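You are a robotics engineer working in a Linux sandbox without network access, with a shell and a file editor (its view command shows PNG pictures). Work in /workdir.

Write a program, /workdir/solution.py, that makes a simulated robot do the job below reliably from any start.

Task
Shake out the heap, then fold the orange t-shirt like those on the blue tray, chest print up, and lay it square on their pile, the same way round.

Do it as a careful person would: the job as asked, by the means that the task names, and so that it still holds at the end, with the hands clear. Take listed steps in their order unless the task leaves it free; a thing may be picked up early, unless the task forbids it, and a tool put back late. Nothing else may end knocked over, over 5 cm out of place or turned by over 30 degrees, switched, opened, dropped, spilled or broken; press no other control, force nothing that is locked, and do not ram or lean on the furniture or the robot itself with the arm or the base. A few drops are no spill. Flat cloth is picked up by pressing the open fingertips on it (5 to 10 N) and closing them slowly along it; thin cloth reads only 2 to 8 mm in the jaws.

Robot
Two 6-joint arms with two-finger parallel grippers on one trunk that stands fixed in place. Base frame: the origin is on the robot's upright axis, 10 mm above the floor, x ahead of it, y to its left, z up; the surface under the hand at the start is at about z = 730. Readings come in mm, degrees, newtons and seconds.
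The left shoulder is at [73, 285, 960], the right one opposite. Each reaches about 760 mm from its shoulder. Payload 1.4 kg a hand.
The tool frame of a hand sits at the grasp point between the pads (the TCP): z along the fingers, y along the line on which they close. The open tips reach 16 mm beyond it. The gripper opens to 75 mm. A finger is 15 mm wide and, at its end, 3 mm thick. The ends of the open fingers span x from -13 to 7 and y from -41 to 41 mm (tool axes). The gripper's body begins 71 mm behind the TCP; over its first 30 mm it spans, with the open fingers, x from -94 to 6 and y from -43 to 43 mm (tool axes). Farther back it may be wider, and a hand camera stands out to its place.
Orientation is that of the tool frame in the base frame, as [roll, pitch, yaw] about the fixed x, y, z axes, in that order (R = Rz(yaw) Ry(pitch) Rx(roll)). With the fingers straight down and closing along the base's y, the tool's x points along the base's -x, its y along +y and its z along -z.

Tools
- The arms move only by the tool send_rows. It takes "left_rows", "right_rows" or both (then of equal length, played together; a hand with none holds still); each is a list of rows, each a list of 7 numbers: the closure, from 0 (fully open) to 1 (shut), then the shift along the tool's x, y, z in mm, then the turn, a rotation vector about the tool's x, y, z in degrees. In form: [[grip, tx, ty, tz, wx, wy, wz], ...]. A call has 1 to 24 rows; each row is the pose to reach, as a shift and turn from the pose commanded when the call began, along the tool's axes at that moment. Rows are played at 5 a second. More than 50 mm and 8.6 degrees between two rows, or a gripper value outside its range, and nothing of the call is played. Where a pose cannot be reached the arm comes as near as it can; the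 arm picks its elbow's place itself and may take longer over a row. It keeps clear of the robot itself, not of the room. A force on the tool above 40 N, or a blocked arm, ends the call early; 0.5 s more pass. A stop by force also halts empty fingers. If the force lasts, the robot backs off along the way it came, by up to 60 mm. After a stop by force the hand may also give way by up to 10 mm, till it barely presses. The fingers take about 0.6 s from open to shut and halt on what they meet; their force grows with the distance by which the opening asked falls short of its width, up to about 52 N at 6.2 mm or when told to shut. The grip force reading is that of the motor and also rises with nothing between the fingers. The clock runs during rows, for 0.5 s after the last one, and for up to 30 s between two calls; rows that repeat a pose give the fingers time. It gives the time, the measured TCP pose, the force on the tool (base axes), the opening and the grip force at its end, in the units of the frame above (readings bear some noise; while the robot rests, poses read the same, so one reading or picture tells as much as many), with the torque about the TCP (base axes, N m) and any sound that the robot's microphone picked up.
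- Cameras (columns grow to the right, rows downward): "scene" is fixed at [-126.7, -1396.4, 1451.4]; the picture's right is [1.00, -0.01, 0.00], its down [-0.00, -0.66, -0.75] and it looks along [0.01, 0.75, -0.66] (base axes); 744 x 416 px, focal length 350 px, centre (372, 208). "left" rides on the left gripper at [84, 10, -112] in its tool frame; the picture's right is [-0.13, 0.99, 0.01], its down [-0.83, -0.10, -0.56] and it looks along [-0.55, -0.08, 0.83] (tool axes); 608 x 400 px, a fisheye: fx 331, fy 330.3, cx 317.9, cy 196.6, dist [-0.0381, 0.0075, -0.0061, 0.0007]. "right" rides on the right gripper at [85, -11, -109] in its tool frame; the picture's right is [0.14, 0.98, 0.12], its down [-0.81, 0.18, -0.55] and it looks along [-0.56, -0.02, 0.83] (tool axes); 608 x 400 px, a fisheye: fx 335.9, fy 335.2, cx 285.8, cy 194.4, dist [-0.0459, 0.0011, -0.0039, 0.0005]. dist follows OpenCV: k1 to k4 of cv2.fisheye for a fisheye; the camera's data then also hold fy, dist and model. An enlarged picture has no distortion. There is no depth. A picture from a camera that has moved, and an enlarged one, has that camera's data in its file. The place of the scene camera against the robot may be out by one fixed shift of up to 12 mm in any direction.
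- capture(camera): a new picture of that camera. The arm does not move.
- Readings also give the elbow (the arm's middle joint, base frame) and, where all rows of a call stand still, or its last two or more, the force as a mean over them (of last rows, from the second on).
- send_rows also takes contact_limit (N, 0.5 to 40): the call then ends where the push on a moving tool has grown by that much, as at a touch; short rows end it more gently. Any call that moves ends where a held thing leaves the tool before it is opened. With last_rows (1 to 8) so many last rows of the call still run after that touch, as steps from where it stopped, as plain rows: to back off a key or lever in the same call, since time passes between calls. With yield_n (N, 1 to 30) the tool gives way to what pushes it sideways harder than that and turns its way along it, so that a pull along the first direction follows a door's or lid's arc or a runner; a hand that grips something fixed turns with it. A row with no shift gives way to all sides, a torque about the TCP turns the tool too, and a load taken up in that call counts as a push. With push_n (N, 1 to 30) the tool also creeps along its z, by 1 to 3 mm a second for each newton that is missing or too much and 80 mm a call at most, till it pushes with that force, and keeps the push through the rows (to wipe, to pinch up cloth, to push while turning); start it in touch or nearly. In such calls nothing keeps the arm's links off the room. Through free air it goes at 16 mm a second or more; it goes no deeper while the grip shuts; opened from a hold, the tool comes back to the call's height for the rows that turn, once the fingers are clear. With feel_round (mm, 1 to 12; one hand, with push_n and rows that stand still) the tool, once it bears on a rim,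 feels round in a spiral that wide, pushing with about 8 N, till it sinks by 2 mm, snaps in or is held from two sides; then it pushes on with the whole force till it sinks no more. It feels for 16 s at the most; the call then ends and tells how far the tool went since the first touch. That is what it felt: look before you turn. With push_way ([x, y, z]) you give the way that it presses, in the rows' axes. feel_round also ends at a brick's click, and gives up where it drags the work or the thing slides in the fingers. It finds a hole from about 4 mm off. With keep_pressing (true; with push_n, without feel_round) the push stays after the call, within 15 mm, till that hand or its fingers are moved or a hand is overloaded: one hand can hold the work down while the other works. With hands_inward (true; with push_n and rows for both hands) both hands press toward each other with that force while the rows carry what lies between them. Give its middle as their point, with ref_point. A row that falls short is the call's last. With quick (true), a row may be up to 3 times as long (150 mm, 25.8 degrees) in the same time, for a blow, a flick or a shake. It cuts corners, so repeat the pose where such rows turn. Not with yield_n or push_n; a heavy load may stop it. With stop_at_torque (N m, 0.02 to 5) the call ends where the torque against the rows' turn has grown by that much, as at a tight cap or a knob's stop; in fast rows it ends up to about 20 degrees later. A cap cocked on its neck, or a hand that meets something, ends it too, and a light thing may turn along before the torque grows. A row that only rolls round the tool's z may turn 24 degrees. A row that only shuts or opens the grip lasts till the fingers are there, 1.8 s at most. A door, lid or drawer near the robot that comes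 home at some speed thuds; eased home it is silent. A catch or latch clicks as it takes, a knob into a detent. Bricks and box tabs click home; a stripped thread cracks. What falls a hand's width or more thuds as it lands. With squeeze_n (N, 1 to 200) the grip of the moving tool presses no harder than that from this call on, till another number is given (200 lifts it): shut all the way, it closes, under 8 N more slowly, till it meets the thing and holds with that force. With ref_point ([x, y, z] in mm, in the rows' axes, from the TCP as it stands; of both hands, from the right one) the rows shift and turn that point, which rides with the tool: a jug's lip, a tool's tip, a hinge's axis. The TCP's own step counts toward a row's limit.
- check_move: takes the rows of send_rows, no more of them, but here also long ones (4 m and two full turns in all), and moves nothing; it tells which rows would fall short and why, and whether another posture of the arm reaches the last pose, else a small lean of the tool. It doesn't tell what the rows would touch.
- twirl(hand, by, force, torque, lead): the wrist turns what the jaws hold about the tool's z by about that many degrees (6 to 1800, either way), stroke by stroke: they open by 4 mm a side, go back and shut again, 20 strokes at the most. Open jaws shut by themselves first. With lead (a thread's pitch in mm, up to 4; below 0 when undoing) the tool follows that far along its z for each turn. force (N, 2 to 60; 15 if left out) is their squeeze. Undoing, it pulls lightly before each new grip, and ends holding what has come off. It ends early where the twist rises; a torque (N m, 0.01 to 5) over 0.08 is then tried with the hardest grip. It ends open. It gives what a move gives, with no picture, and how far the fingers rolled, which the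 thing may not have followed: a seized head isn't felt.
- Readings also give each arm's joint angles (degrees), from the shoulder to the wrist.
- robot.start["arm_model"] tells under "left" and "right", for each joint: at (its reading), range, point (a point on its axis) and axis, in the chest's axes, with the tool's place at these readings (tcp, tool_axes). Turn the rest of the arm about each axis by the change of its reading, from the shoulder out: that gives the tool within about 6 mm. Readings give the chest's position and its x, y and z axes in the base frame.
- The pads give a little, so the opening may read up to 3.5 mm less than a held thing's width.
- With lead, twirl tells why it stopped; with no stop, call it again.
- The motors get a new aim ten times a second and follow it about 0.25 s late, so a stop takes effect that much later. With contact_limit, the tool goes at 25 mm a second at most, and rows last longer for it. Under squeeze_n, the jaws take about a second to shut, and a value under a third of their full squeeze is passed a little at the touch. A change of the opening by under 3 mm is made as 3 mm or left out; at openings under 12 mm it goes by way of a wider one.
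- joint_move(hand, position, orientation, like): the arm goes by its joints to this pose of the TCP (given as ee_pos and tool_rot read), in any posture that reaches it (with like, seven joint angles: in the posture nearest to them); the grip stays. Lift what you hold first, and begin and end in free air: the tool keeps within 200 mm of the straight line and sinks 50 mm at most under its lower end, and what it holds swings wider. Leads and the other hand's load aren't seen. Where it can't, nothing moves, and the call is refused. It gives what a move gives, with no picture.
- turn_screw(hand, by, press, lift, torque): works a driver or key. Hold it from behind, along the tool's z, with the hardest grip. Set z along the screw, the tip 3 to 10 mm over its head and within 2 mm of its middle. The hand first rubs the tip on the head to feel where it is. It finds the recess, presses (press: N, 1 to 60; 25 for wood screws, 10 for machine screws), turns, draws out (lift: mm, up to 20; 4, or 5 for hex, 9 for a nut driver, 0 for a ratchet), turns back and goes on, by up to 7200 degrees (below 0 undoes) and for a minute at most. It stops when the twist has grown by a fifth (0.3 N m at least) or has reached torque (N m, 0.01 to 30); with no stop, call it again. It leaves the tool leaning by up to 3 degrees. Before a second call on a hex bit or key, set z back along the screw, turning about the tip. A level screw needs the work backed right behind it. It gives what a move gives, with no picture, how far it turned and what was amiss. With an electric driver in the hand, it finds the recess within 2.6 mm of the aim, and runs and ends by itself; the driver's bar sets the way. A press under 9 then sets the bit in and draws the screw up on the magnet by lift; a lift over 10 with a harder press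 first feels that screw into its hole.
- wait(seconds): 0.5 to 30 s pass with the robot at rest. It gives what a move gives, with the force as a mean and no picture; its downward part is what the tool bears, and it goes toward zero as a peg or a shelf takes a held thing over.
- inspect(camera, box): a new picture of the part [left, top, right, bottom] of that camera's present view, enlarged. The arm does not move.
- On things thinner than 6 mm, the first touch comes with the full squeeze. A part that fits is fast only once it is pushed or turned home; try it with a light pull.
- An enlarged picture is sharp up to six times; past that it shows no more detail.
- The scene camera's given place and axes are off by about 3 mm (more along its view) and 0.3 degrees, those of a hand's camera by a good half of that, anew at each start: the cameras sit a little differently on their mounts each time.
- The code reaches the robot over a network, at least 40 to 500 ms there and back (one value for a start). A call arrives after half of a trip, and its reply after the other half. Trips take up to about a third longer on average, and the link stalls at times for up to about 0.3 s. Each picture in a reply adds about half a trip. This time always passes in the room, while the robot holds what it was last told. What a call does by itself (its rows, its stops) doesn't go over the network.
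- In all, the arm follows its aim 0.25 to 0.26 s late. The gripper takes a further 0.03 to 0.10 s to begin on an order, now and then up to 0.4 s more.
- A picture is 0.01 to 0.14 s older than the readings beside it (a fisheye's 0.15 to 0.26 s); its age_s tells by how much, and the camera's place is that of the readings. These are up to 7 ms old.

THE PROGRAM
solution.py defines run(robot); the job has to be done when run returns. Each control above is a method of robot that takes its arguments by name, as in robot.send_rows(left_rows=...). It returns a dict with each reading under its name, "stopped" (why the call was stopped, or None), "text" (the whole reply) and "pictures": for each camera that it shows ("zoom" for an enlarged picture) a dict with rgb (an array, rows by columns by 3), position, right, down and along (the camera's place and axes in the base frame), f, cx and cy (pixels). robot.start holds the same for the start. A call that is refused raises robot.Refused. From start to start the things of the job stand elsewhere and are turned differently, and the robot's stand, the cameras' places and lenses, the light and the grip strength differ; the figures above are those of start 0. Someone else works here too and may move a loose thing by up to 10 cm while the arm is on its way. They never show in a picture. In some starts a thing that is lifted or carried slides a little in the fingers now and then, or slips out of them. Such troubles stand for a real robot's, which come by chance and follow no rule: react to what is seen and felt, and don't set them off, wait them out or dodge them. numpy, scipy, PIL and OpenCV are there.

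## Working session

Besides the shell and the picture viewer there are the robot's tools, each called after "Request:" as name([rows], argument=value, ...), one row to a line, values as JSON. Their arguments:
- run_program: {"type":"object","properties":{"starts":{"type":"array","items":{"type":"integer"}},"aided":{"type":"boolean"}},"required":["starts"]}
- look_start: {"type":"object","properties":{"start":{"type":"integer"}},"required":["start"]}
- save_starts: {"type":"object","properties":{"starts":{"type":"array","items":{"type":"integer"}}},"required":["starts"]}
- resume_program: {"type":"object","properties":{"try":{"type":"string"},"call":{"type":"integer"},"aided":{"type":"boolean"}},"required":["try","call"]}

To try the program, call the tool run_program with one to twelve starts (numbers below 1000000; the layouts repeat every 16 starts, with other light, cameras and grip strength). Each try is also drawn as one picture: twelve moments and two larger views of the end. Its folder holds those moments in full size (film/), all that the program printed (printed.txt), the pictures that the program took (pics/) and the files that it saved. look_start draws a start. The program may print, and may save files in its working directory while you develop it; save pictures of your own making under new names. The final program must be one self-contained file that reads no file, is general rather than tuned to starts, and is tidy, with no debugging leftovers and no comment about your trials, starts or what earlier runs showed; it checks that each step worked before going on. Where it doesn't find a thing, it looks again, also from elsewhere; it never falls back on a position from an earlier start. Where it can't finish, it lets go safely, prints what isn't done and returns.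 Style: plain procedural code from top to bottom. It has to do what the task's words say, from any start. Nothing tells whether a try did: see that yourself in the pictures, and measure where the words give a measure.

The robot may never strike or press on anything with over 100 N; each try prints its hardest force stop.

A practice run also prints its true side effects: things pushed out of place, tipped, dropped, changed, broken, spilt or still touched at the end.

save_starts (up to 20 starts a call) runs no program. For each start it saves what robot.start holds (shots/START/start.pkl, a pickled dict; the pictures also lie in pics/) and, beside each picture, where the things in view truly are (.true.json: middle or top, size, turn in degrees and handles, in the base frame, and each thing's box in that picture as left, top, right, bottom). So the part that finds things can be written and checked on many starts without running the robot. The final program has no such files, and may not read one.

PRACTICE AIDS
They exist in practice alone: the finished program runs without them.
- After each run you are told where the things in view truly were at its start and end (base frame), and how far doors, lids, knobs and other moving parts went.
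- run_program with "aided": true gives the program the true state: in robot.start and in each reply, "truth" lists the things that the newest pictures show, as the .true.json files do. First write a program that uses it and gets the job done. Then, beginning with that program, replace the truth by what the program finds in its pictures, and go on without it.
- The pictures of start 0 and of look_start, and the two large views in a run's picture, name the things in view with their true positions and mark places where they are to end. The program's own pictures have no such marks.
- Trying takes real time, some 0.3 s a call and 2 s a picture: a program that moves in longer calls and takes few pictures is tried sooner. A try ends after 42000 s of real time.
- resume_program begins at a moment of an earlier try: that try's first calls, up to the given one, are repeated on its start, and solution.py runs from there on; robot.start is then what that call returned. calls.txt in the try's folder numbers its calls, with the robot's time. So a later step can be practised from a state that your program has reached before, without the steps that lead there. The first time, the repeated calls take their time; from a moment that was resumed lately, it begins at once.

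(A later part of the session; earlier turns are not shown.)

View /workdir/v/m.jpg

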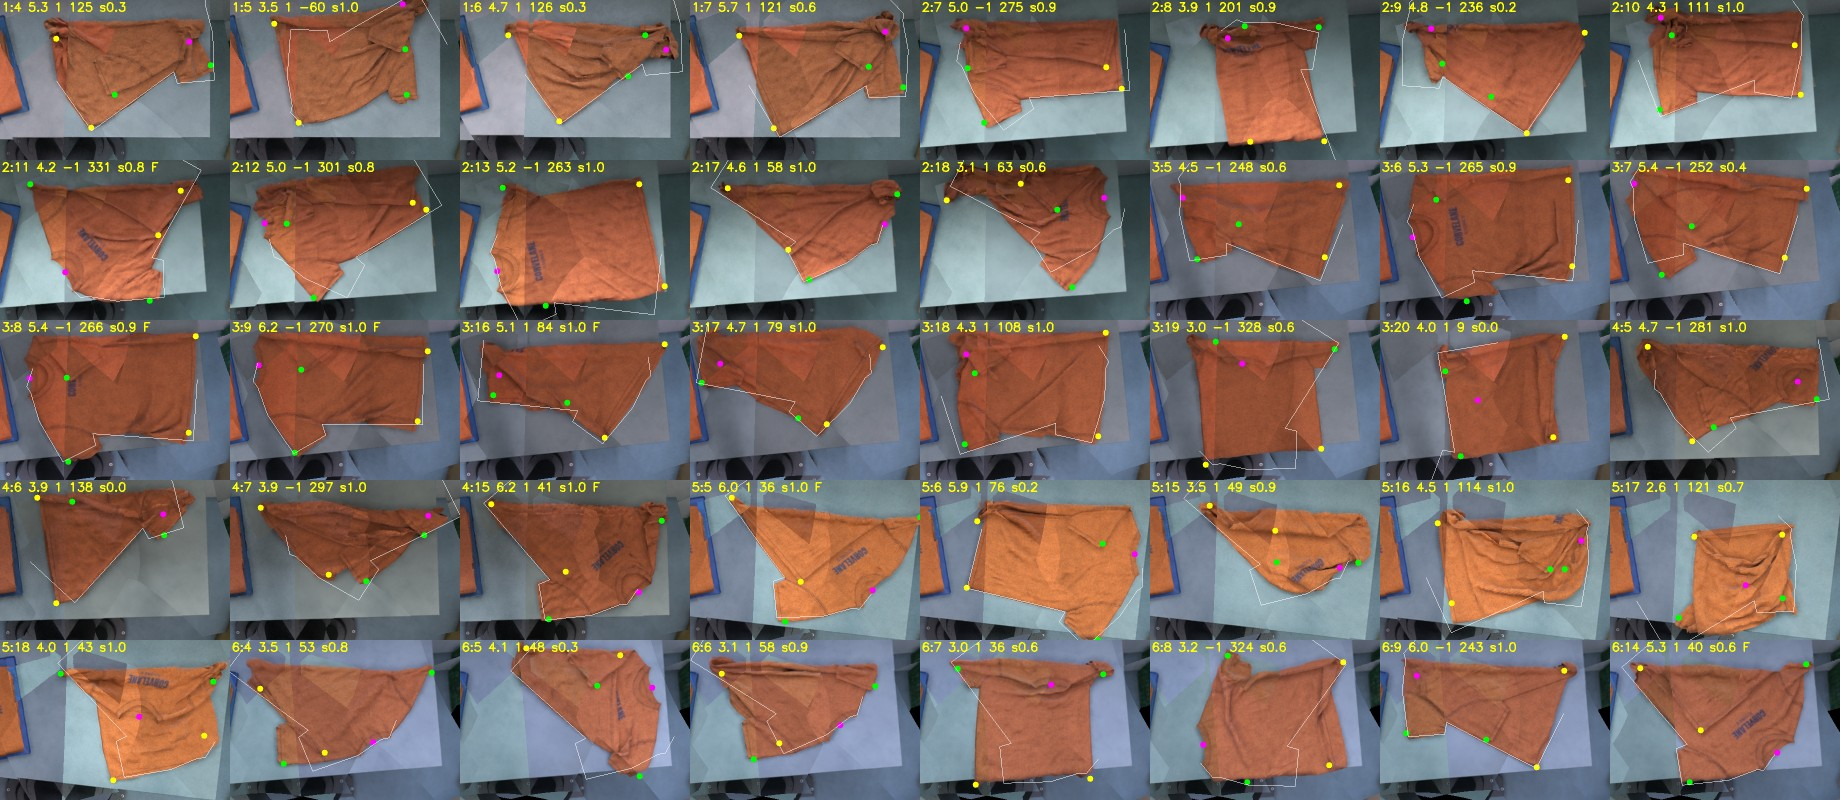

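```bash
cd /workdir && wc -l src/*.py && cat b.sh && cat src/a_arm.py
```

```text
  279 src/a_arm.py
  239 src/b_see.py
  163 src/c_hand.py
  189 src/d_find.py
  133 src/dev.py
   52 src/dev2.py
    1 src/dev3.py
  139 src/e_unfold.py
  165 src/f_fold.py
   76 src/g_main.py
 1436 total
#!/bin/bash
cd /workdir; ./build.sh src/a_arm.py src/b_see.py src/c_hand.py src/d_find.py src/e_unfold.py src/f_fold.py src/dev.py src/g_main.py src/dev2.py src/dev3.py
import itertools

import numpy as np
import cv2
from scipy import linalg, ndimage, optimize
from scipy.spatial.transform import Rotation

HANDS = ("left", "right")
MIRROR = np.array([-1, 1, 1, 1, -1, -1])

# Arm geometry in mm and degrees, joint stiffness in N m per radian.
FOOT = {"left": np.array([60.0, 300.0, 960.0]), "right": np.array([60.0, -300.0, 960.0])}
FEET = np.array([FOOT[hand] for hand in HANDS])
SHOULDER, UPPER, FORE, FORE_BEND, WRIST, FINGER, TCP_OFFSET = 20.0, 264.0, 252.2, 13.77, 74.1, 166.2, 44.3
Q_MIN = np.array([-140.0, -88.0, 25.0, -88.0, -88.0, -118.0])
Q_MAX = np.array([140.0, 118.0, 165.0, 88.0, 88.0, 118.0])
STIFFNESS = np.array([80.0, 80.0, 80.0, 10.0, 10.0, 10.0])
LINK_MASS = np.array([0.0, 1.3, 0.9, 0.45, 0.35, 0.6])
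TIP = np.array([3.0, 0.0, 16.0])
HAND_CORNERS = np.array([[102, 0, -95], [102, 0, -128], [-94, 60, -71], [-94, -60, -71], [6, 60, -71], [6, -60, -71]], float)
# Balls that cover the hand (place in the tool's frame, radius) and the arm (link, place across and along it, radius).
HAND_BALLS = np.array([[-3, 0, -5, 28], [-15, 0, -55, 38], [-75, 0, -80, 34], [-44, 0, -125, 34], [-44, 0, -170, 38], [86, 0, -118, 18],
                       [35, 0, -122, 14]])
ARM_BALLS = np.array([[1, -14, 39, 59], [1, -9, 142, 48], [1, -7, 225, 58], [2, -53, 21, 87], [2, -49, 85, 44], [2, -24, 141, 39],
                      [2, -8, 211, 45], [2, 4, 253, 51], [3, -65, 67, 40]])
BALL_RADII = np.r_[HAND_BALLS[:, 3], ARM_BALLS[:, 3]]
# Front, half width and top of the trunk; front, half width and underside of the head.
TRUNK, HEAD = (178.0, 490.0, 858.0), (50.0, 110.0, 1380.0)
FINGERS_DOWN = np.diag([-1.0, 1.0, -1.0])


class Trouble(Exception):
    """A step could not be carried out as planned."""


# ---------------------------------------------------------------- geometry

def unit(v):
    v = np.asarray(v, float)
    return v / np.maximum(np.linalg.norm(v, axis=-1, keepdims=True), 1e-9)


def length(v):
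    return np.linalg.norm(v, axis=-1)


def heading(v):
    return np.degrees(np.arctan2(v[..., 1], v[..., 0]))


def direction(degrees):
    return np.stack([np.cos(np.radians(degrees)), np.sin(np.radians(degrees))], -1)


def wrap(degrees, period=360.0):
    return (degrees + period / 2) % period - period / 2


def turn(axis, degrees):
    """Rotation matrices about the axis x (0), y (1) or z (2)."""
    a = np.radians(np.asarray(degrees, float))
    i, j = (axis + 1) % 3, (axis + 2) % 3
    R = np.zeros(a.shape + (3, 3))
    R[..., axis, axis] = 1
    R[..., i, i] = R[..., j, j] = np.cos(a)
    R[..., j, i] = np.sin(a)
    R[..., i, j] = -np.sin(a)
    return R


def attitude(yaw, tilt, side):
    """Tool axes for pinching a ridge that runs toward yaw; the fingers lean along it by tilt and to its left by side."""
    return turn(2, yaw) @ turn(0, side) @ turn(1, -tilt) @ FINGERS_DOWN


def forward(hand, q):
    """TCP position, tool axes, and a point on and the direction of each joint axis."""
    A = turn(2, q[..., 0])
    upper, fore, B = (A @ turn(1, q[..., 1:last].sum(-1) - bend) for last, bend in ((2, 0), (3, FORE_BEND), (4, 0)))
    R = B @ turn(0, -q[..., 4]) @ turn(2, q[..., 5])
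    none = np.zeros(A.shape[:-1])
    links = np.stack([none, SHOULDER * A[..., 0], UPPER * upper[..., 2], FORE * fore[..., 2], WRIST * B[..., 2], none], -2)
    points = FOOT[hand] + np.cumsum(links, -2)
    axes = np.stack([A[..., 2], A[..., 1], A[..., 1], A[..., 1], -B[..., 0], R[..., 2]], -2)
    return points[..., 5, :] + R @ [TCP_OFFSET, 0, FINGER], R, points, axes


def inverse(hand, p, R):
    """Joint angles for TCP poses; beyond the arm's length the elbow's angle falls below its range."""
    w = p - R @ [TCP_OFFSET, 0, FINGER] - FOOT[hand]
    q1 = heading(w)
    local = turn(2, -q1) @ R
    q5 = np.degrees(np.arcsin(np.clip(local[..., 1, 2], -1, 1)))
    lean = wrap(np.degrees(np.arctan2(local[..., 0, 2], local[..., 2, 2])) - 110) + 110
    r = length(w[..., :2]) - SHOULDER - WRIST * np.sin(np.radians(lean))
    h = w[..., 2] - WRIST * np.cos(np.radians(lean))
    span = np.hypot(r, h)
    bend = np.arccos(np.clip((span ** 2 - UPPER ** 2 - FORE ** 2) / (2 * UPPER * FORE), -1, 1))
    q2 = np.degrees(np.arctan2(r, h) - np.arctan2(FORE * np.sin(bend), UPPER + FORE * np.cos(bend)))
    q3 = np.degrees(bend) + FORE_BEND
    q6 = heading((turn(0, q5) @ turn(1, -lean) @ local)[..., :, 0])
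    return np.stack([q1, q2, q3 - np.maximum(span - UPPER - FORE, 0), lean - q2 - q3, q5, q6], -1)


def gravity_torque(R, points, axes):
    middles = np.array([points[0], points[1:3].mean(0), points[2:4].mean(0), points[4] + 40 * axes[4],
                        points[4] + 30 * R[:, 2], points[4] + R @ [5, 0, 85]])
    weights = np.outer(LINK_MASS, [0, 0, -9.81e-3])
    moments = np.cross(middles[None] - points[:, None], weights[None]) * np.triu(np.ones((6, 6)))[..., None]
    return (moments.sum(1) * axes).sum(1)


def joint_error(errors, torque):
    """True minus read joint angles: offsets, sag under gravity, and play in the wrist."""
    return errors[:6] + errors[6:12] * torque + np.eye(6)[4] * errors[12] * np.tanh(torque[4] / 0.05)


def foot_turn(errors):
    return turn(0, errors[16]) @ turn(1, errors[17])


def true_pose(rig, hand, q):
    """Where the fingertips and the tool's axes truly are when the motors read q."""
    errors = rig["errors"][hand]
    p, R = forward(hand, q + joint_error(errors, gravity_torque(*forward(hand, q)[1:])))[:2]
    T = foot_turn(errors)
    return FOOT[hand] + errors[13:16] + T @ (p + R @ TIP - FOOT[hand]), T @ R


def true_joints(rig, hand, tip, R):
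    errors = rig["errors"][hand]
    T = foot_turn(errors)
    return inverse(hand, (tip - R @ TIP - FOOT[hand] - errors[13:16]) @ T + FOOT[hand], T.T @ R)


def motor_joints(rig, hand, tip, R, force=(0.0, 0.0, 0.0)):
    """The angles to command so that the fingertips are at tip and exert this force."""
    q = true_joints(rig, hand, np.asarray(tip, float), R)
    q[2] = max(q[2], FORE_BEND)
    p, R, points, axes = forward(hand, q)
    torque = np.cross(axes, p + R @ TIP - points) @ force / 1000
    q = q - joint_error(rig["errors"][hand], gravity_torque(R, points, axes)) + np.degrees(torque / STIFFNESS)
    q[1:4] += max(Q_MIN[2] + 0.5 - q[2], 0) * np.array([-0.5, 1, -0.5])
    return np.clip(q, Q_MIN + 0.5, Q_MAX - 0.5)


def arm_balls(hand, q):
    p, R, points, axes = forward(hand, q)
    along = unit(np.diff(points, axis=-2))[..., ARM_BALLS[:, 0], :]
    arm = points[..., ARM_BALLS[:, 0], :] + ARM_BALLS[:, 1:2] * np.cross(axes[..., 1:2, :], along) + ARM_BALLS[:, 2:3] * along
    return np.concatenate([p[..., None, :] + HAND_BALLS[:, :3] @ np.swapaxes(R, -1, -2), arm], -2)


def gaps_between_arms(left_balls, right_balls):
    return (length(left_balls[..., None, :] - right_balls[..., None, :, :]) - BALL_RADII).min(-1) - BALL_RADII


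def arm_gap(left_q, right_q):
    return gaps_between_arms(arm_balls("left", left_q), arm_balls("right", right_q)).min()


def margins(rig, hands, tips, angles):
    """The distances to the joints' limits (degrees), and to the end of the reach, the table and the robot itself (mm)."""
    found, balls = [], []
    for i, hand in enumerate(hands):
        tip, R = tips[..., i, :], attitude(*np.moveaxis(angles[..., i, :], -1, 0))
        q = true_joints(rig, hand, tip, R)
        balls.append(arm_balls(hand, q))
        bend = q[..., 2:3] - FORE_BEND
        slack = UPPER + FORE - np.sqrt(UPPER ** 2 + FORE ** 2 + 2 * UPPER * FORE * np.cos(np.radians(bend)))
        q = q - rig["errors"][hand][:6]
        x, y, z = np.moveaxis(tip[..., None] + R @ (HAND_CORNERS - TIP).T, -2, 0)
        found += [np.where(bend > 0, slack, bend) - 2, np.delete(q - Q_MIN, 2, -1), Q_MAX - q, z - rig["table_z"] - 5,
                  np.max([x - TRUNK[0], np.abs(y) - TRUNK[1], z - TRUNK[2]], 0)]
        x, y, z = np.moveaxis(balls[-1], -1, 0)
        found.append((np.max([x - HEAD[0], np.abs(y) - HEAD[1], HEAD[2] - z], 0) - BALL_RADII) / 2)
    if len(hands) == 2:
        found.append(gaps_between_arms(*balls) / 5)
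    return np.concatenate(found, -1)


# ---------------------------------------------------------------- moving

def read_pose(reply, hand):
    R = Rotation.from_euler("xyz", reply[hand + "_tool_rot"], degrees=True).as_matrix()
    return np.array(reply[hand + "_ee_pos"], float), R


def read_joints(rig, hand):
    return inverse(hand, *read_pose(rig["reply"], hand))


def fingertips(rig, hand):
    return true_pose(rig, hand, read_joints(rig, hand))[0]


def hold_still(rig):
    """Commands both hands to where they are, so that later rows start from a known pose."""
    for hand in HANDS:
        reply = rig["reply"]
        rig["aim"][hand] = np.r_[read_joints(rig, hand), rig["aim"][hand][6]]
        try:
            rig["reply"] = rig["robot"].joint_move(hand=hand, position=list(reply[hand + "_ee_pos"]),
                                                   orientation=list(reply[hand + "_tool_rot"]), like=list(reply[hand + "_joint angles"]))
        except rig["robot"].Refused:
            pass


def step_size(hand, a, b):
    """The step between two sets of joint angles, as a share of the longest ordinary row."""
    (pa, Ra), (pb, Rb) = forward(hand, a)[:2], forward(hand, b)[:2]
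    return max(length(pa - pb) / 49, np.degrees(Rotation.from_matrix(Ra.T @ Rb).magnitude()) / 8.4, np.abs(a - b).max() / 15)


def play(rig, plans):
    """Plays rows of six joint angles and a closure, for one hand or both."""
    count = max(len(plan) for plan in plans.values())
    plans = {hand: np.array([rig["aim"][hand], *plan, *[plan[-1]] * (count - len(plan))]) for hand, plan in plans.items()}
    sizes = [max(step_size(hand, plan[i], plan[i + 1]) for hand, plan in plans.items()) for i in range(count)]
    times = []
    for i in range(count):
        parts = 2 if len(plans) == 2 and sizes[i] > 0.4 and arm_gap(plans["left"][i + 1], plans["right"][i]) < 8 else 1
        while any(step_size(hand, a, b) > 2.95 for hand, plan in plans.items() for a, b in itertools.pairwise(np.linspace(*plan[i:i + 2], parts + 1))):
            parts += 1
        times += list(np.linspace(i, i + 1, parts + 1)[1:])
    for first in range(0, len(times), 24):
        rows = {}
        for hand, plan in plans.items():
            p0, R0 = forward(hand, rig["aim"][hand])[:2]
            rows[hand + "_rows"] = []
            for row in np.stack([np.interp(times[first:first + 24], range(count + 1), column) for column in plan.T], 1):
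                p, R = forward(hand, row)[:2]
                spin = Rotation.from_matrix(R0.T @ R).as_rotvec(degrees=True)
                rows[hand + "_rows"].append(np.r_[np.clip(row[6], 0, 1), (p - p0) @ R0, spin].tolist())
                rig["aim"][hand] = row
        reply = rig["reply"] = rig["robot"].send_rows(quick=bool(max(sizes) > 1), **rows)
        if reply["stopped"] or "out of reach" in reply["text"]:
            for hand in plans:
                width = reply[hand + "_grip_width"]
                rig["aim"][hand][6] = 1 if width < 20 else 1 - width / 75
            hold_still(rig)
            raise Trouble(f"a move ended early ({reply['stopped'] or 'it fell short'})")


def joint_path(hand, start, goal, pace=1.6):
    steps = np.linspace(start[:6], goal[:6], 9)
    count = int(8 * max(step_size(hand, a, b) for a, b in zip(steps, steps[1:])) / pace) + 1
    count = max(count, int(np.abs(goal[:6] - start[:6]).max() / 20) + 1)
    return [np.r_[q, goal[6]] for q in np.linspace(start[:6], goal[:6], count + 1)[1:]]


def go(rig, goals, rest=0):
    """Moves the joints straight to their goals (six angles and a closure for each hand)."""
    plans = {hand: joint_path(hand, rig["aim"][hand], np.asarray(goal, float)) for hand, goal in goals.items()}
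    play(rig, {hand: plan + plan[-1:] * rest for hand, plan in plans.items()})


def plan_attitudes(rig, hands, path, wish, firmness, stiffness):
    """Yaw, tilt and side along a path that keep all margins, change smoothly and stay near the wish; and their cost."""
    count = 3 * len(hands)
    steps = np.kron(np.diff(np.eye(len(path)), axis=0), np.eye(count))
    twists = np.kron(np.eye(len(path))[5:-4] - np.eye(len(path))[4], np.diag([stiffness, stiffness, 0] * len(hands)))
    smooth, pull = 0.03 * steps.T @ steps, np.diag(firmness.ravel() ** 2) + twists.T @ twists
    nudges = np.eye(count + 1, count, -1).reshape(count + 1, 1, -1, 3) * 0.3
    angles, outward = wish.copy(), path - [FOOT[hand] for hand in hands]
    leans = np.arange(0.0, 140, 5)
    wrists = np.stack([-outward[..., 2], length(outward[..., :2])], -1)[..., None, :] - (WRIST + FINGER) * direction(leans)
    needed = leans[np.argmin(np.maximum(length(wrists), 510), -1)][..., None]
    angles[:6, :, 0] += wrap(heading(outward[4]) - wish[4, :, 0]) * np.minimum(needed[4, :, 0] / 40, 1) * (firmness[4, :, 2] > 1)
    angles[..., 1:] = np.where(needed > 0, needed * direction(heading(outward) - angles[..., 0]), wish[..., 1:])
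    for stride in np.geomspace(25, 1, 22):
        lacks = 2 * np.logaddexp(0, (6 - margins(rig, hands, path, angles + nudges)) / 2)
        J = np.moveaxis(lacks[1:] - lacks[0], 0, 1) / 0.3
        slope = pull @ (angles - wish).ravel() + smooth @ angles.ravel() + (J @ lacks[0][..., None]).ravel()
        curvature = pull + 0.003 * np.eye(len(pull)) + smooth + linalg.block_diag(*(J @ np.swapaxes(J, 1, 2)))
        step = np.linalg.solve(curvature, -slope).reshape(angles.shape)
        angles += step / np.maximum(length(step) / stride, 1)[..., None]
    off = (angles - wish).ravel()
    return angles, off @ pull @ off + angles.ravel() @ smooth @ angles.ravel() + (lacks[0] ** 2).sum()
```

```bash
cd /workdir && cat src/b_see.py
```

```text
# ---------------------------------------------------------------- cameras

# Postures of the right arm for looking; the left arm takes their mirror images.
SURVEY = np.array([[0, -10, 88, 85, 0, 0], [0, 0, 65, 86, -20, -100], [15, 15, 50, 86, 10, -100], [-10, 25, 50, 80, 0, -90],
                   [15, 35, 55, 80, 0, -45], [10, 40, 50, 50, 10, -20], [-20, 15, 90, 60, 0, 30], [-20, 15, 50, 86, 0, 90],
                   [5, 15, 50, 86, 0, 100], [0, 0, 65, 86, 20, 100]], float)
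# The view from above: x at its top, y at its left, mm a pixel, rows and columns.
MAP_X, MAP_Y, MAP_MM, MAP_SHAPE = 1100.0, 720.0, 2.0, (520, 740)
# Expected size of an arm's errors: joint offsets, sag, play, shift and lean of its foot, turn and shift of its camera.
ARM_GUESS = np.r_[np.zeros(6), 0, 0.06, 0.03, 0.35, 0, 0, 0.2, 0, 0, 0, 0, -0.4, np.zeros(6)]
ARM_SPREAD = np.r_[0.5, 0.6, 0.6, 3, 2, 2.5, 0.01, 0.05, 0.05, 0.5, 0.7, 0.01, 0.3, 14, 8, 5, 0.3, 0.4, 0.2, 0.2, 0.2, 2, 2, 2]


def project(cam, points):
    """Pixels of points in the base frame."""
    d = np.asarray(points, float) - cam["position"]
    x, y, z = d @ cam["right"], d @ cam["down"], d @ cam["along"]
    if cam.get("model") == "fisheye":
        r = np.hypot(x, y) + 1e-9
        t = np.minimum(np.arctan2(r, z), 1.5)
        scale = t * np.polyval([*cam["dist"][::-1], 1], t * t) / r
    else:
        scale = 1 / np.maximum(z, 1e-3)
    return np.stack([cam["cx"] + cam["f"] * x * scale, cam["cy"] + cam.get("fy", cam["f"]) * y * scale], -1)


def sample(image, pixels, how=cv2.INTER_LINEAR):
    return cv2.remap(image, np.clip(pixels, -9, 9999).astype(np.float32), None, how)


def orangeness(rgb):
    level = rgb.astype(np.float32) + 4
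    rest = level[..., 1:].mean(-1)
    return (level[..., 0] - rest) / (level[..., 0] + rest)


def take_view(rig, hand, box=None):
    """A picture of a hand's camera, with the arm's posture and the pixels that its shut fingers leave free."""
    if box is None:
        cam = rig["robot"].capture(camera=hand)["pictures"][hand]
    else:
        cam = rig["robot"].inspect(camera=hand, box=[int(v) for v in box])["pictures"]["zoom"]
    p, R = read_pose(rig["reply"], hand)
    free = np.ones(cam["rgb"].shape[:2], np.uint8)
    for part in ([[8, -5, 22], [8, 5, 22], [8, 38, -71], [8, -38, -71]], [[10, -62, -62], [10, 62, -62], [10, 62, -150], [10, -62, -150]]):
        corners = p + np.array(part, float) @ R.T
        rim = np.vstack([np.linspace(a, b, 12) for a, b in zip(corners, np.roll(corners, -1, 0))])
        cv2.fillPoly(free, [np.clip(project(cam, rim), -9999, 9999).astype(np.int32)], 0)
    if box is None:
        v, u = np.indices(free.shape)
        free[np.hypot(u - cam["cx"], v - cam["cy"]) > 0.98 * cam["f"]] = 0
    free[[0, 1, -2, -1]] = free[:, [0, 1, -2, -1]] = 0
    q = read_joints(rig, hand)
    return {"hand": hand, "cam": cam, "q": q, "read": (p, R), "torque": gravity_torque(*forward(hand, q)[1:]), "free": free}


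def true_camera(view, errors):
    """The camera's data corrected for the arm's errors."""
    hand, cam, (p0, R0) = view["hand"], dict(view["cam"]), view["read"]
    p, R = forward(hand, view["q"] + joint_error(errors, view["torque"]))[:2]
    T = foot_turn(errors)
    cam["turn"] = T @ R @ turn(0, errors[18]) @ turn(1, errors[19]) @ turn(2, errors[20]) @ R0.T
    cam["position"] = FOOT[hand] + errors[13:16] + T @ (p - FOOT[hand] + R @ ((cam["position"] - p0) @ R0 + errors[21:24]))
    for axis in ("right", "down", "along"):
        cam[axis] = cam["turn"] @ cam[axis]
    return cam


def to_map(xy):
    xy = np.asarray(xy, float)
    return np.stack([MAP_Y - xy[..., 1], MAP_X - xy[..., 0]], -1) / MAP_MM


def from_map(pixels):
    pixels = np.asarray(pixels, float) * MAP_MM
    return np.stack([MAP_X - pixels[..., 1], MAP_Y - pixels[..., 0]], -1)


def at_height(xy, z):
    xy = np.asarray(xy, float)[..., :2]
    return np.concatenate([xy, np.broadcast_to(z, xy.shape[:-1])[..., None]], -1)


MAP_POINTS = from_map(np.stack(np.indices(MAP_SHAPE)[::-1], -1))


def map_polygon(corners):
    return cv2.fillPoly(np.zeros(MAP_SHAPE, np.uint8), [np.round(to_map(corners)).astype(np.int32)], 1) > 0


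def grow(mask, mm):
    """Widens a mask of the view from above by so many mm, or narrows it."""
    if mm < 0:
        return ~grow(~mask, -mm)
    return cv2.distanceTransform((~mask).astype(np.uint8), cv2.DIST_L2, 5) <= mm / MAP_MM


def largest_blob(mask):
    labels, count = ndimage.label(mask)
    return labels == 1 + np.argmax(np.bincount(labels.ravel(), minlength=2)[1:]) if count else mask


# ---------------------------------------------------------------- calibration on the table's and the tray's edges

def room_corners(room):
    near, far, right, left, yaw, z, _, tray_x, tray_y, tray_yaw, tray_width, tray_length, rim = room
    table = np.array([[near, right, z], [near, left, z], [far, left, z], [far, right, z]]) @ turn(2, yaw).T
    tray = np.array([[-1, -1, 0], [-1, 1, 0], [1, 1, 0], [1, -1, 0]]) * [tray_length / 2, tray_width / 2, 0]
    return table, tray @ turn(2, tray_yaw).T + [tray_x, tray_y, z + rim]


def room_lines(room):
    """The table's three free edges, the foot and top of its upstand, and the tray's four rims."""
    table, tray = room_corners(room)
    ends = np.vstack([table, table + [0, 0, room[6]], tray])
    return ends[[[0, 1], [1, 2], [3, 0], [2, 3], [6, 7], [8, 9], [9, 10], [10, 11], [11, 8]]]


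def find_line(view, cam, kind, ends, window):
    """Two viewing rays on the straight edge that lies within so many pixels of where it is expected."""
    first, last = unit(ends - cam["position"])
    normal = unit(np.cross(last, first))
    span = np.arccos(first @ last)
    angles = np.arange(0.06 * span, 0.94 * span, 1 / cam["f"])
    along = np.outer(np.cos(angles), first) + np.outer(np.sin(angles), np.cross(first, normal))
    if len(along) < 45:
        return None
    seen = np.flatnonzero(sample(view["free"], project(cam, cam["position"] + along)[None], cv2.INTER_NEAREST))
    if len(seen) < 45:
        return None
    along = along[seen[0]:seen[-1] + 1]
    bins = min(24, len(along) // 8)
    along = along[:len(along) // bins * bins]
    across = np.arange(-window - 2, window + 3)
    pixels = project(cam, cam["position"] + along + across[:, None, None] / cam["f"] * normal)
    usable = sample(view["free" if kind > 4 else "bare"], pixels, cv2.INTER_NEAREST)
    slope = (np.gradient(sample(view["log"], pixels), axis=0) * usable[..., None]).reshape(len(across), bins, -1, 3).mean(2)
    if kind < 3:
        edge = np.sqrt(slope.mean(-1) ** 2 + 4 * slope.var(-1)) / 0.02
    elif kind < 5:
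        edge = slope.mean(-1) / (0.1 if kind == 4 else -0.1)
    else:
        outside = np.roll(sample(view["bare"], pixels, cv2.INTER_NEAREST), -3, 0).reshape(len(across), bins, -1).mean(2)
        edge = slope @ [10, 14, -20] * outside
    edge = np.maximum(edge, 0) / (1 + np.abs(edge))
    shifts = np.arange(-window, window + 0.01, max(0.25, window / 30))
    shares = (np.arange(bins) + 0.5) / bins
    score = sum(np.interp(shifts[:, None] * (1 - s) + shifts * s, across, edge[:, j]) for j, s in enumerate(shares))
    score *= len(along) / len(seen) / bins
    i, j = np.unravel_index(np.argmax(score * (1 - 0.15 * (shifts[:, None] ** 2 + shifts ** 2) / max(window, 12) ** 2)), score.shape)
    if score[i, j] < 0.2:
        return None
    return unit(along[[0, -1]] + np.outer(shifts[[i, j]] / cam["f"], normal)) @ cam["turn"]


def line_misses(values, found):
    """How far, in pixels, the edges found lie from those of the model, and how far the model moves the hands."""
    lines, misses = room_lines(values[:13]), []
    errors = dict(zip(HANDS, values[13:].reshape(2, -1)))
    for view, kinds, rays in found:
        cam = true_camera(view, errors[view["hand"]])
        normals = unit(np.cross(lines[kinds, 0] - cam["position"], lines[kinds, 1] - cam["position"]))
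        misses.append(cam["f"] * (rays @ cam["turn"].T * normals).sum(1))
    upright = np.array([0.0, 0, 100, 80, 0, 0])
    for hand in HANDS:
        p, R = forward(hand, upright)[:2]
        misses.append((true_pose({"errors": errors}, hand, upright)[0] - p - R @ TIP) / 7)
    return np.concatenate(misses)


def find_tray(views, z):
    """Middle, yaw, width and length of the blue rim round something orange, or None."""
    guesses = []
    for view in views:
        pixels = project(view["cam"], at_height(MAP_POINTS, z + 10))
        rgb, free = sample(view["cam"]["rgb"], pixels), sample(view["free"], pixels, cv2.INTER_NEAREST) > 0
        level = np.log(cv2.blur(rgb, (3, 3)) + 6.0)
        blueness, cloth = level @ [-0.6, -0.4, 1.0], orangeness(rgb) > 0.2
        near_cloth = grow(cloth, 70) & ~cloth & free
        if near_cloth.sum() < 500:
            continue
        blue = (blueness > np.percentile(blueness[near_cloth], 30) + 0.3) & grow(cloth, 45) & free & ~cloth
        labels, _ = ndimage.label(grow(grow(grow(blue | cloth, 6), -24), 18))
        votes = np.bincount(labels[blue], minlength=2)[1:]
        blob = labels == 1 + np.argmax(votes)
        if votes.max() < 300:
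            continue
        middle, sides, angle = cv2.minAreaRect(MAP_POINTS[blob].astype(np.float32))
        yaw = wrap(angle + (0 if sides[0] > sides[1] else 90), 180)
        hidden = (grow(blob, 12) & ~blob & ~free).sum() / max((grow(blob, 12) & ~blob).sum(), 1)
        if hidden < 0.3 and 1.1 < max(sides) / min(sides) < 1.5 and length(view["cam"]["position"][:2] - middle) < 450:
            guesses.append([*middle, yaw, min(sides), max(sides)])
    return np.median(guesses, 0) if guesses else None


def calibrate(rig, views):
    """Fits the table, the tray and both arms' errors to the edges in the views; tells whether they fit."""
    tray = find_tray(views, 735.0)
    if tray is None:
        return False
    for view in views:
        view["log"] = np.log(cv2.GaussianBlur(view["cam"]["rgb"].astype(np.float32), (0, 0), 0.7) + 25)
        view["bare"] = view["free"] * cv2.erode((orangeness(view["cam"]["rgb"]) < 0.15).astype(np.uint8), np.ones((5, 5)))
    guess = np.r_[240, 1045, -600, 600, 0, 735, 70, tray, 10, ARM_GUESS, ARM_GUESS]
    spread = np.r_[30, 30, 30, 30, 5, 15, 10, 30, 30, 5, 20, 20, 2, ARM_SPREAD, ARM_SPREAD]
    values = guess.copy()
    for window in (45, 40, 30, 16, 8, 5, 3):
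        found = []
        for view in views:
            cam = true_camera(view, values[13:].reshape(2, -1)[HANDS.index(view["hand"])])
            lines = [(kind, find_line(view, cam, kind, ends, window)) for kind, ends in enumerate(room_lines(values[:13]))]
            lines = [line for line in lines if line[1] is not None]
            if lines:
                found.append((view, np.repeat([kind for kind, _ in lines], 2), np.vstack([rays for _, rays in lines])))
        misses = line_misses(values, found)
        J = np.stack([(line_misses(values + 0.01 * nudge, found) - misses) / 0.01 for nudge in np.diag(spread)], 1)
        step = np.zeros(len(values))
        for _ in range(15):
            weights = np.r_[1 / (max(window / 8, 0.6) ** 2 + (misses + J @ step)[:-6] ** 2), np.ones(6)]
            step = np.linalg.solve(J.T * weights @ J + np.eye(len(values)), -J.T @ (weights * misses) - (values - guess) / spread)
        values += step * spread
    misses = np.abs(line_misses(values, found))
    rig["errors"] = dict(zip(HANDS, values[13:].reshape(2, -1)))
    rig.update(room=values[:13], table=room_corners(values[:13])[0][:, :2], tray=np.r_[values[7:10], 1], table_z=values[5], table_yaw=values[4])
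    return (misses < 1).sum() > 6 * len(views)


def survey(rig):
    """Looks at the table from many postures and calibrates on it."""
    for nudge in (0, 8, -8):
        views = []
        for q in SURVEY + [-abs(nudge), 0, 0, 0, nudge, 0]:
            go(rig, {"left": np.r_[q * MIRROR, 1], "right": np.r_[q, 1]}, rest=1)
            views += [take_view(rig, hand) for hand in HANDS]
        if calibrate(rig, views):
            return views
    raise Trouble("the table and the blue tray were not found")
```

```bash
cd /workdir && cat src/c_hand.py
```

```text
# ---------------------------------------------------------------- looking at the table

OVERVIEW = np.array([[15, 25, 42, 86, -30, -95], [0, 25, 42, 86, 42, 95], [-15, 25, 42, 86, 10, 95], [-15, -5, 70, 86, 0, 95]], float)
PARKED = np.array([-15.0, -15, 70, 86, 0, 60])


def from_above(rig, views, height):
    """The views joined at this height over the table, and where they all show orange cloth."""
    points = at_height(MAP_POINTS, rig["table_z"] + height)
    rgb, best = np.zeros(MAP_SHAPE + (3,), np.uint8), np.zeros(MAP_SHAPE)
    bare = np.zeros(MAP_SHAPE, bool)
    for view in views:
        cam = true_camera(view, rig["errors"][view["hand"]])
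        pixels = project(cam, points)
        free = sample(view["free"], pixels, cv2.INTER_NEAREST) > 0
        picture = sample(cam["rgb"], pixels)
        worth = free * (cam["position"][2] - points[..., 2]) / length(points - cam["position"])
        rgb[worth > best] = picture[worth > best]
        best = np.maximum(best, worth)
        bare |= free & ~grow((orangeness(cv2.blur(picture, (2, 2))) > 0.2) | ~free, 8)
    return rgb, ndimage.binary_fill_holes(orangeness(rgb) > 0.2) & ndimage.binary_fill_holes(~bare & (best > 0))


def look(rig):
    """Raises both hands, takes their pictures of the table, and finds the tray in them."""
    views = []
    for q in OVERVIEW:
        travel(rig, {"left": np.r_[q * MIRROR, 1], "right": np.r_[q, 1]}, rest=1)
        views += [take_view(rig, hand) for hand in HANDS]
    locate_tray(rig, views)
    return views


# ---------------------------------------------------------------- handling cloth

def route(*legs):
    """Rows along a start and further corner points, each of these with its longest step in mm."""
    rows = [np.asarray(legs[0], float)]
    for goal, step in legs[1:]:
        rows += list(np.linspace(rows[-1], goal, int(length(goal - rows[-1]).max() / step) + 2)[1:])
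    return np.array(rows)


def up(heights):
    return np.asarray(heights, float)[..., None, None] * [0, 0, 1.0]


def on_table(rig, depth, along, height=0.0):
    """Points so far from the table's near edge, along it to the left, and above the cloth on it."""
    points = np.stack(np.broadcast_arrays(rig["room"][0] + np.asarray(depth), along, rig["table_z"] + 3 + np.asarray(height)), -1)
    return points @ turn(2, rig["table_yaw"]).T


def table_coordinates(rig, points):
    return points[..., :2] @ turn(2, rig["table_yaw"])[:2, :2] - [rig["room"][0], 0]


def way_up(rig, hands, spots):
    """Four rows that lead up from spots near the table, the last ones toward the middle of the arm's reach."""
    if spots[:, 2].min() > rig["table_z"] + 170:
        return np.array([spots] * 4)
    outward = spots[:, :2] - [FOOT[hand][:2] for hand in hands]
    inward = at_height(unit(outward) * np.clip((450 - length(outward)) / 200, -1, 1)[:, None], 0)
    return spots + up([20, 55, 110, 170]) + np.array([0, 0, 10, 30])[:, None, None] * inward


def plan_carry(rig, hands, path, ridges, leans=0.0, held=None, grip_firmness=0.3, sweeps=(0.0, 0.0), stiffness=0.0, either_way=True):
    """Attitudes along a path [row, hand, xyz] from the pinch to the release, with the ways there and away.
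    The ridges of cloth should run toward the given headings, and the fingers lean by leans (degrees toward x and y).
    The hands come down beside their spots by sweeps."""
    ends = np.pad(np.arange(len(path)), 4, mode="edge")
    ridges, leans = np.broadcast_to(ridges, path.shape[:2])[ends], np.broadcast_to(leans, path.shape[:2] + (2,))[ends]
    path = np.vstack([way_up(rig, hands, path[0] + at_height(sweeps, 0))[::-1], path, way_up(rig, hands, path[-1])])
    weights = np.ones(path.shape) * [0.06, 0.04, 0.03 + 0.3 * stiffness]
    weights[3:5] = [grip_firmness, 0.08, 3.0] if held is None else 1.0
    outward = heading(path[4] - [FOOT[hand] for hand in hands]) if held is None else held[:, 0]
    offsets = wrap(ridges[0] - outward, 180 if either_way else 360)
    choices = [[a] if held is not None or abs(a) < 50 or not either_way else [a, a - 180 * np.sign(a)] for a in offsets]
    plans = []
    for choice in itertools.product(*choices):
        yaws = ridges - ridges[0] + outward + choice
        wish = np.stack([yaws, (leans * direction(yaws)).sum(-1), (leans * direction(yaws + 90)).sum(-1)], -1)
        if held is not None:
            wish[:5] = held
        plans.append(plan_attitudes(rig, hands, path, wish, weights, stiffness))
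    angles = min(plans, key=lambda plan: plan[1])[0]
    room = margins(rig, hands, path, angles).min(-1)
    if room.min() < -28 or (held is None and room[4] < -8):
        raise Trouble("the hands cannot go the way that is needed")
    return {"hands": hands, "path": path, "angles": angles}


def follow(rig, plan, rows, closures=1.0, shifts=0.0, forces=0.0):
    """Plays these rows of a plan."""
    path, axes = plan["path"][rows] + shifts, attitude(*np.moveaxis(plan["angles"][rows], -1, 0))
    closures, forces = np.broadcast_to(closures, len(path)), np.broadcast_to(forces, path.shape)
    play(rig, {hand: [np.r_[motor_joints(rig, hand, path[k, i], axes[k, i], forces[k, i]), closures[k]] for k in range(len(path))]
               for i, hand in enumerate(plan["hands"])})


def travel(rig, goals, rest=0):
    """Takes both arms to their goals through free air, by way of the parked postures where they would meet."""
    parked = {"left": np.r_[PARKED * MIRROR, 1], "right": np.r_[PARKED, 1]}
    goals = {**parked, **goals}
    ways = [[goals], [{**goals, "left": parked["left"]}, goals], [{**goals, "right": parked["right"]}, goals],
            [{**rig["aim"], "left": parked["left"]}, parked, goals], [{**rig["aim"], "right": parked["right"]}, parked, goals]]
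    gaps = [min(arm_gap(*(np.linspace(a[hand], b[hand], 22)[1:-1] for hand in HANDS)) for a, b in zip([rig["aim"]] + way, way)) for way in ways]
    for stop in ways[np.argmax(np.minimum(gaps, 20))]:
        go(rig, stop, rest)


def approach(rig, plan, closure):
    travel(rig, {hand: np.r_[motor_joints(rig, hand, plan["path"][0, i], attitude(*plan["angles"][0, i])), closure]
                 for i, hand in enumerate(plan["hands"])})


def holds(rig, hand):
    return rig["aim"][hand][6] == 1 and rig["reply"][hand + "_grip_width"] > 0.8


def pinch(rig, plan, opening=50.0, force=7.0, rows=4):
    """Presses the open fingertips on the cloth and closes them along it.
    Where a hand comes down beside its spot, one finger pins the cloth and the other sweeps all its layers up against it."""
    closure = 1 - opening / 75
    approach(rig, plan, closure)
    pushes = force * np.r_[np.zeros(5), 0.3, 0.65, 1, np.linspace(1.2, 0.85, rows), 0.85]
    closures = np.r_[np.full(7, closure), np.linspace(closure, 0.8, rows + 1), 1]
    shares = np.r_[np.ones(4), np.linspace(1, 0, rows + 1), 0][:, None, None]
    closing = {key: np.vstack([plan[key][1:4], plan[key][4] + shares * (plan[key][3] - plan[key][4]) * used])
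               for key, used in (("path", [1, 1, 0]), ("angles", 1))}
    closing["path"][3] += up(7)
    follow(rig, {**plan, **closing}, slice(None), closures, forces=up(-pushes))
    if not all(holds(rig, hand) for hand in plan["hands"]):
        raise Trouble("the fingers caught nothing")


def set_down(rig, plan, first=5, opening=36.0, strokes=0):
    """Follows the rest of a plan, lets go so many strokes before its end and lifts the hands clear."""
    last = len(plan["path"]) - 5 - strokes
    rows = [*range(first, last + 1), last]
    follow(rig, plan, rows + [last, *range(last, len(plan["path"]))], [1] * len(rows) + [1 - opening / 75] * (6 + strokes))


def let_go_safely(rig):
    """Opens the hands; cloth that is in the air is first lowered onto the free part of the table."""
    for tries_left in (2, 1, 0):
        try:
            heights = {hand: fingertips(rig, hand)[2] - rig["table_z"] for hand in HANDS}
            bearer = [hand for hand in HANDS if holds(rig, hand) and heights[hand] > 40 and tries_left][-1:]
            go(rig, {hand: np.r_[rig["aim"][hand][:6], 1 if hand in bearer else 0.55] for hand in HANDS}, rest=1)
            apart = 20 * (arm_gap(rig["aim"]["left"], rig["aim"]["right"]) < 80)
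            go(rig, {hand: rig["aim"][hand] + [side * apart, -20 * (heights[hand] < 250), 0, 0, 0, 0, 0] for hand, side in zip(HANDS, (1, -1))})
            if bearer:
                along = -40 if bearer == ["left"] else -300
                path = route(on_table(rig, 150, [along], 640), (on_table(rig, 280, [0.3 * along - 110], 90), 70))
                plan = plan_carry(rig, bearer, path, heading(path - FOOT[bearer[0]]), grip_firmness=0.06)
                approach(rig, plan, 1)
                set_down(rig, plan, 4)
            return
        except Trouble as trouble:
            print("While letting go:", trouble)
```

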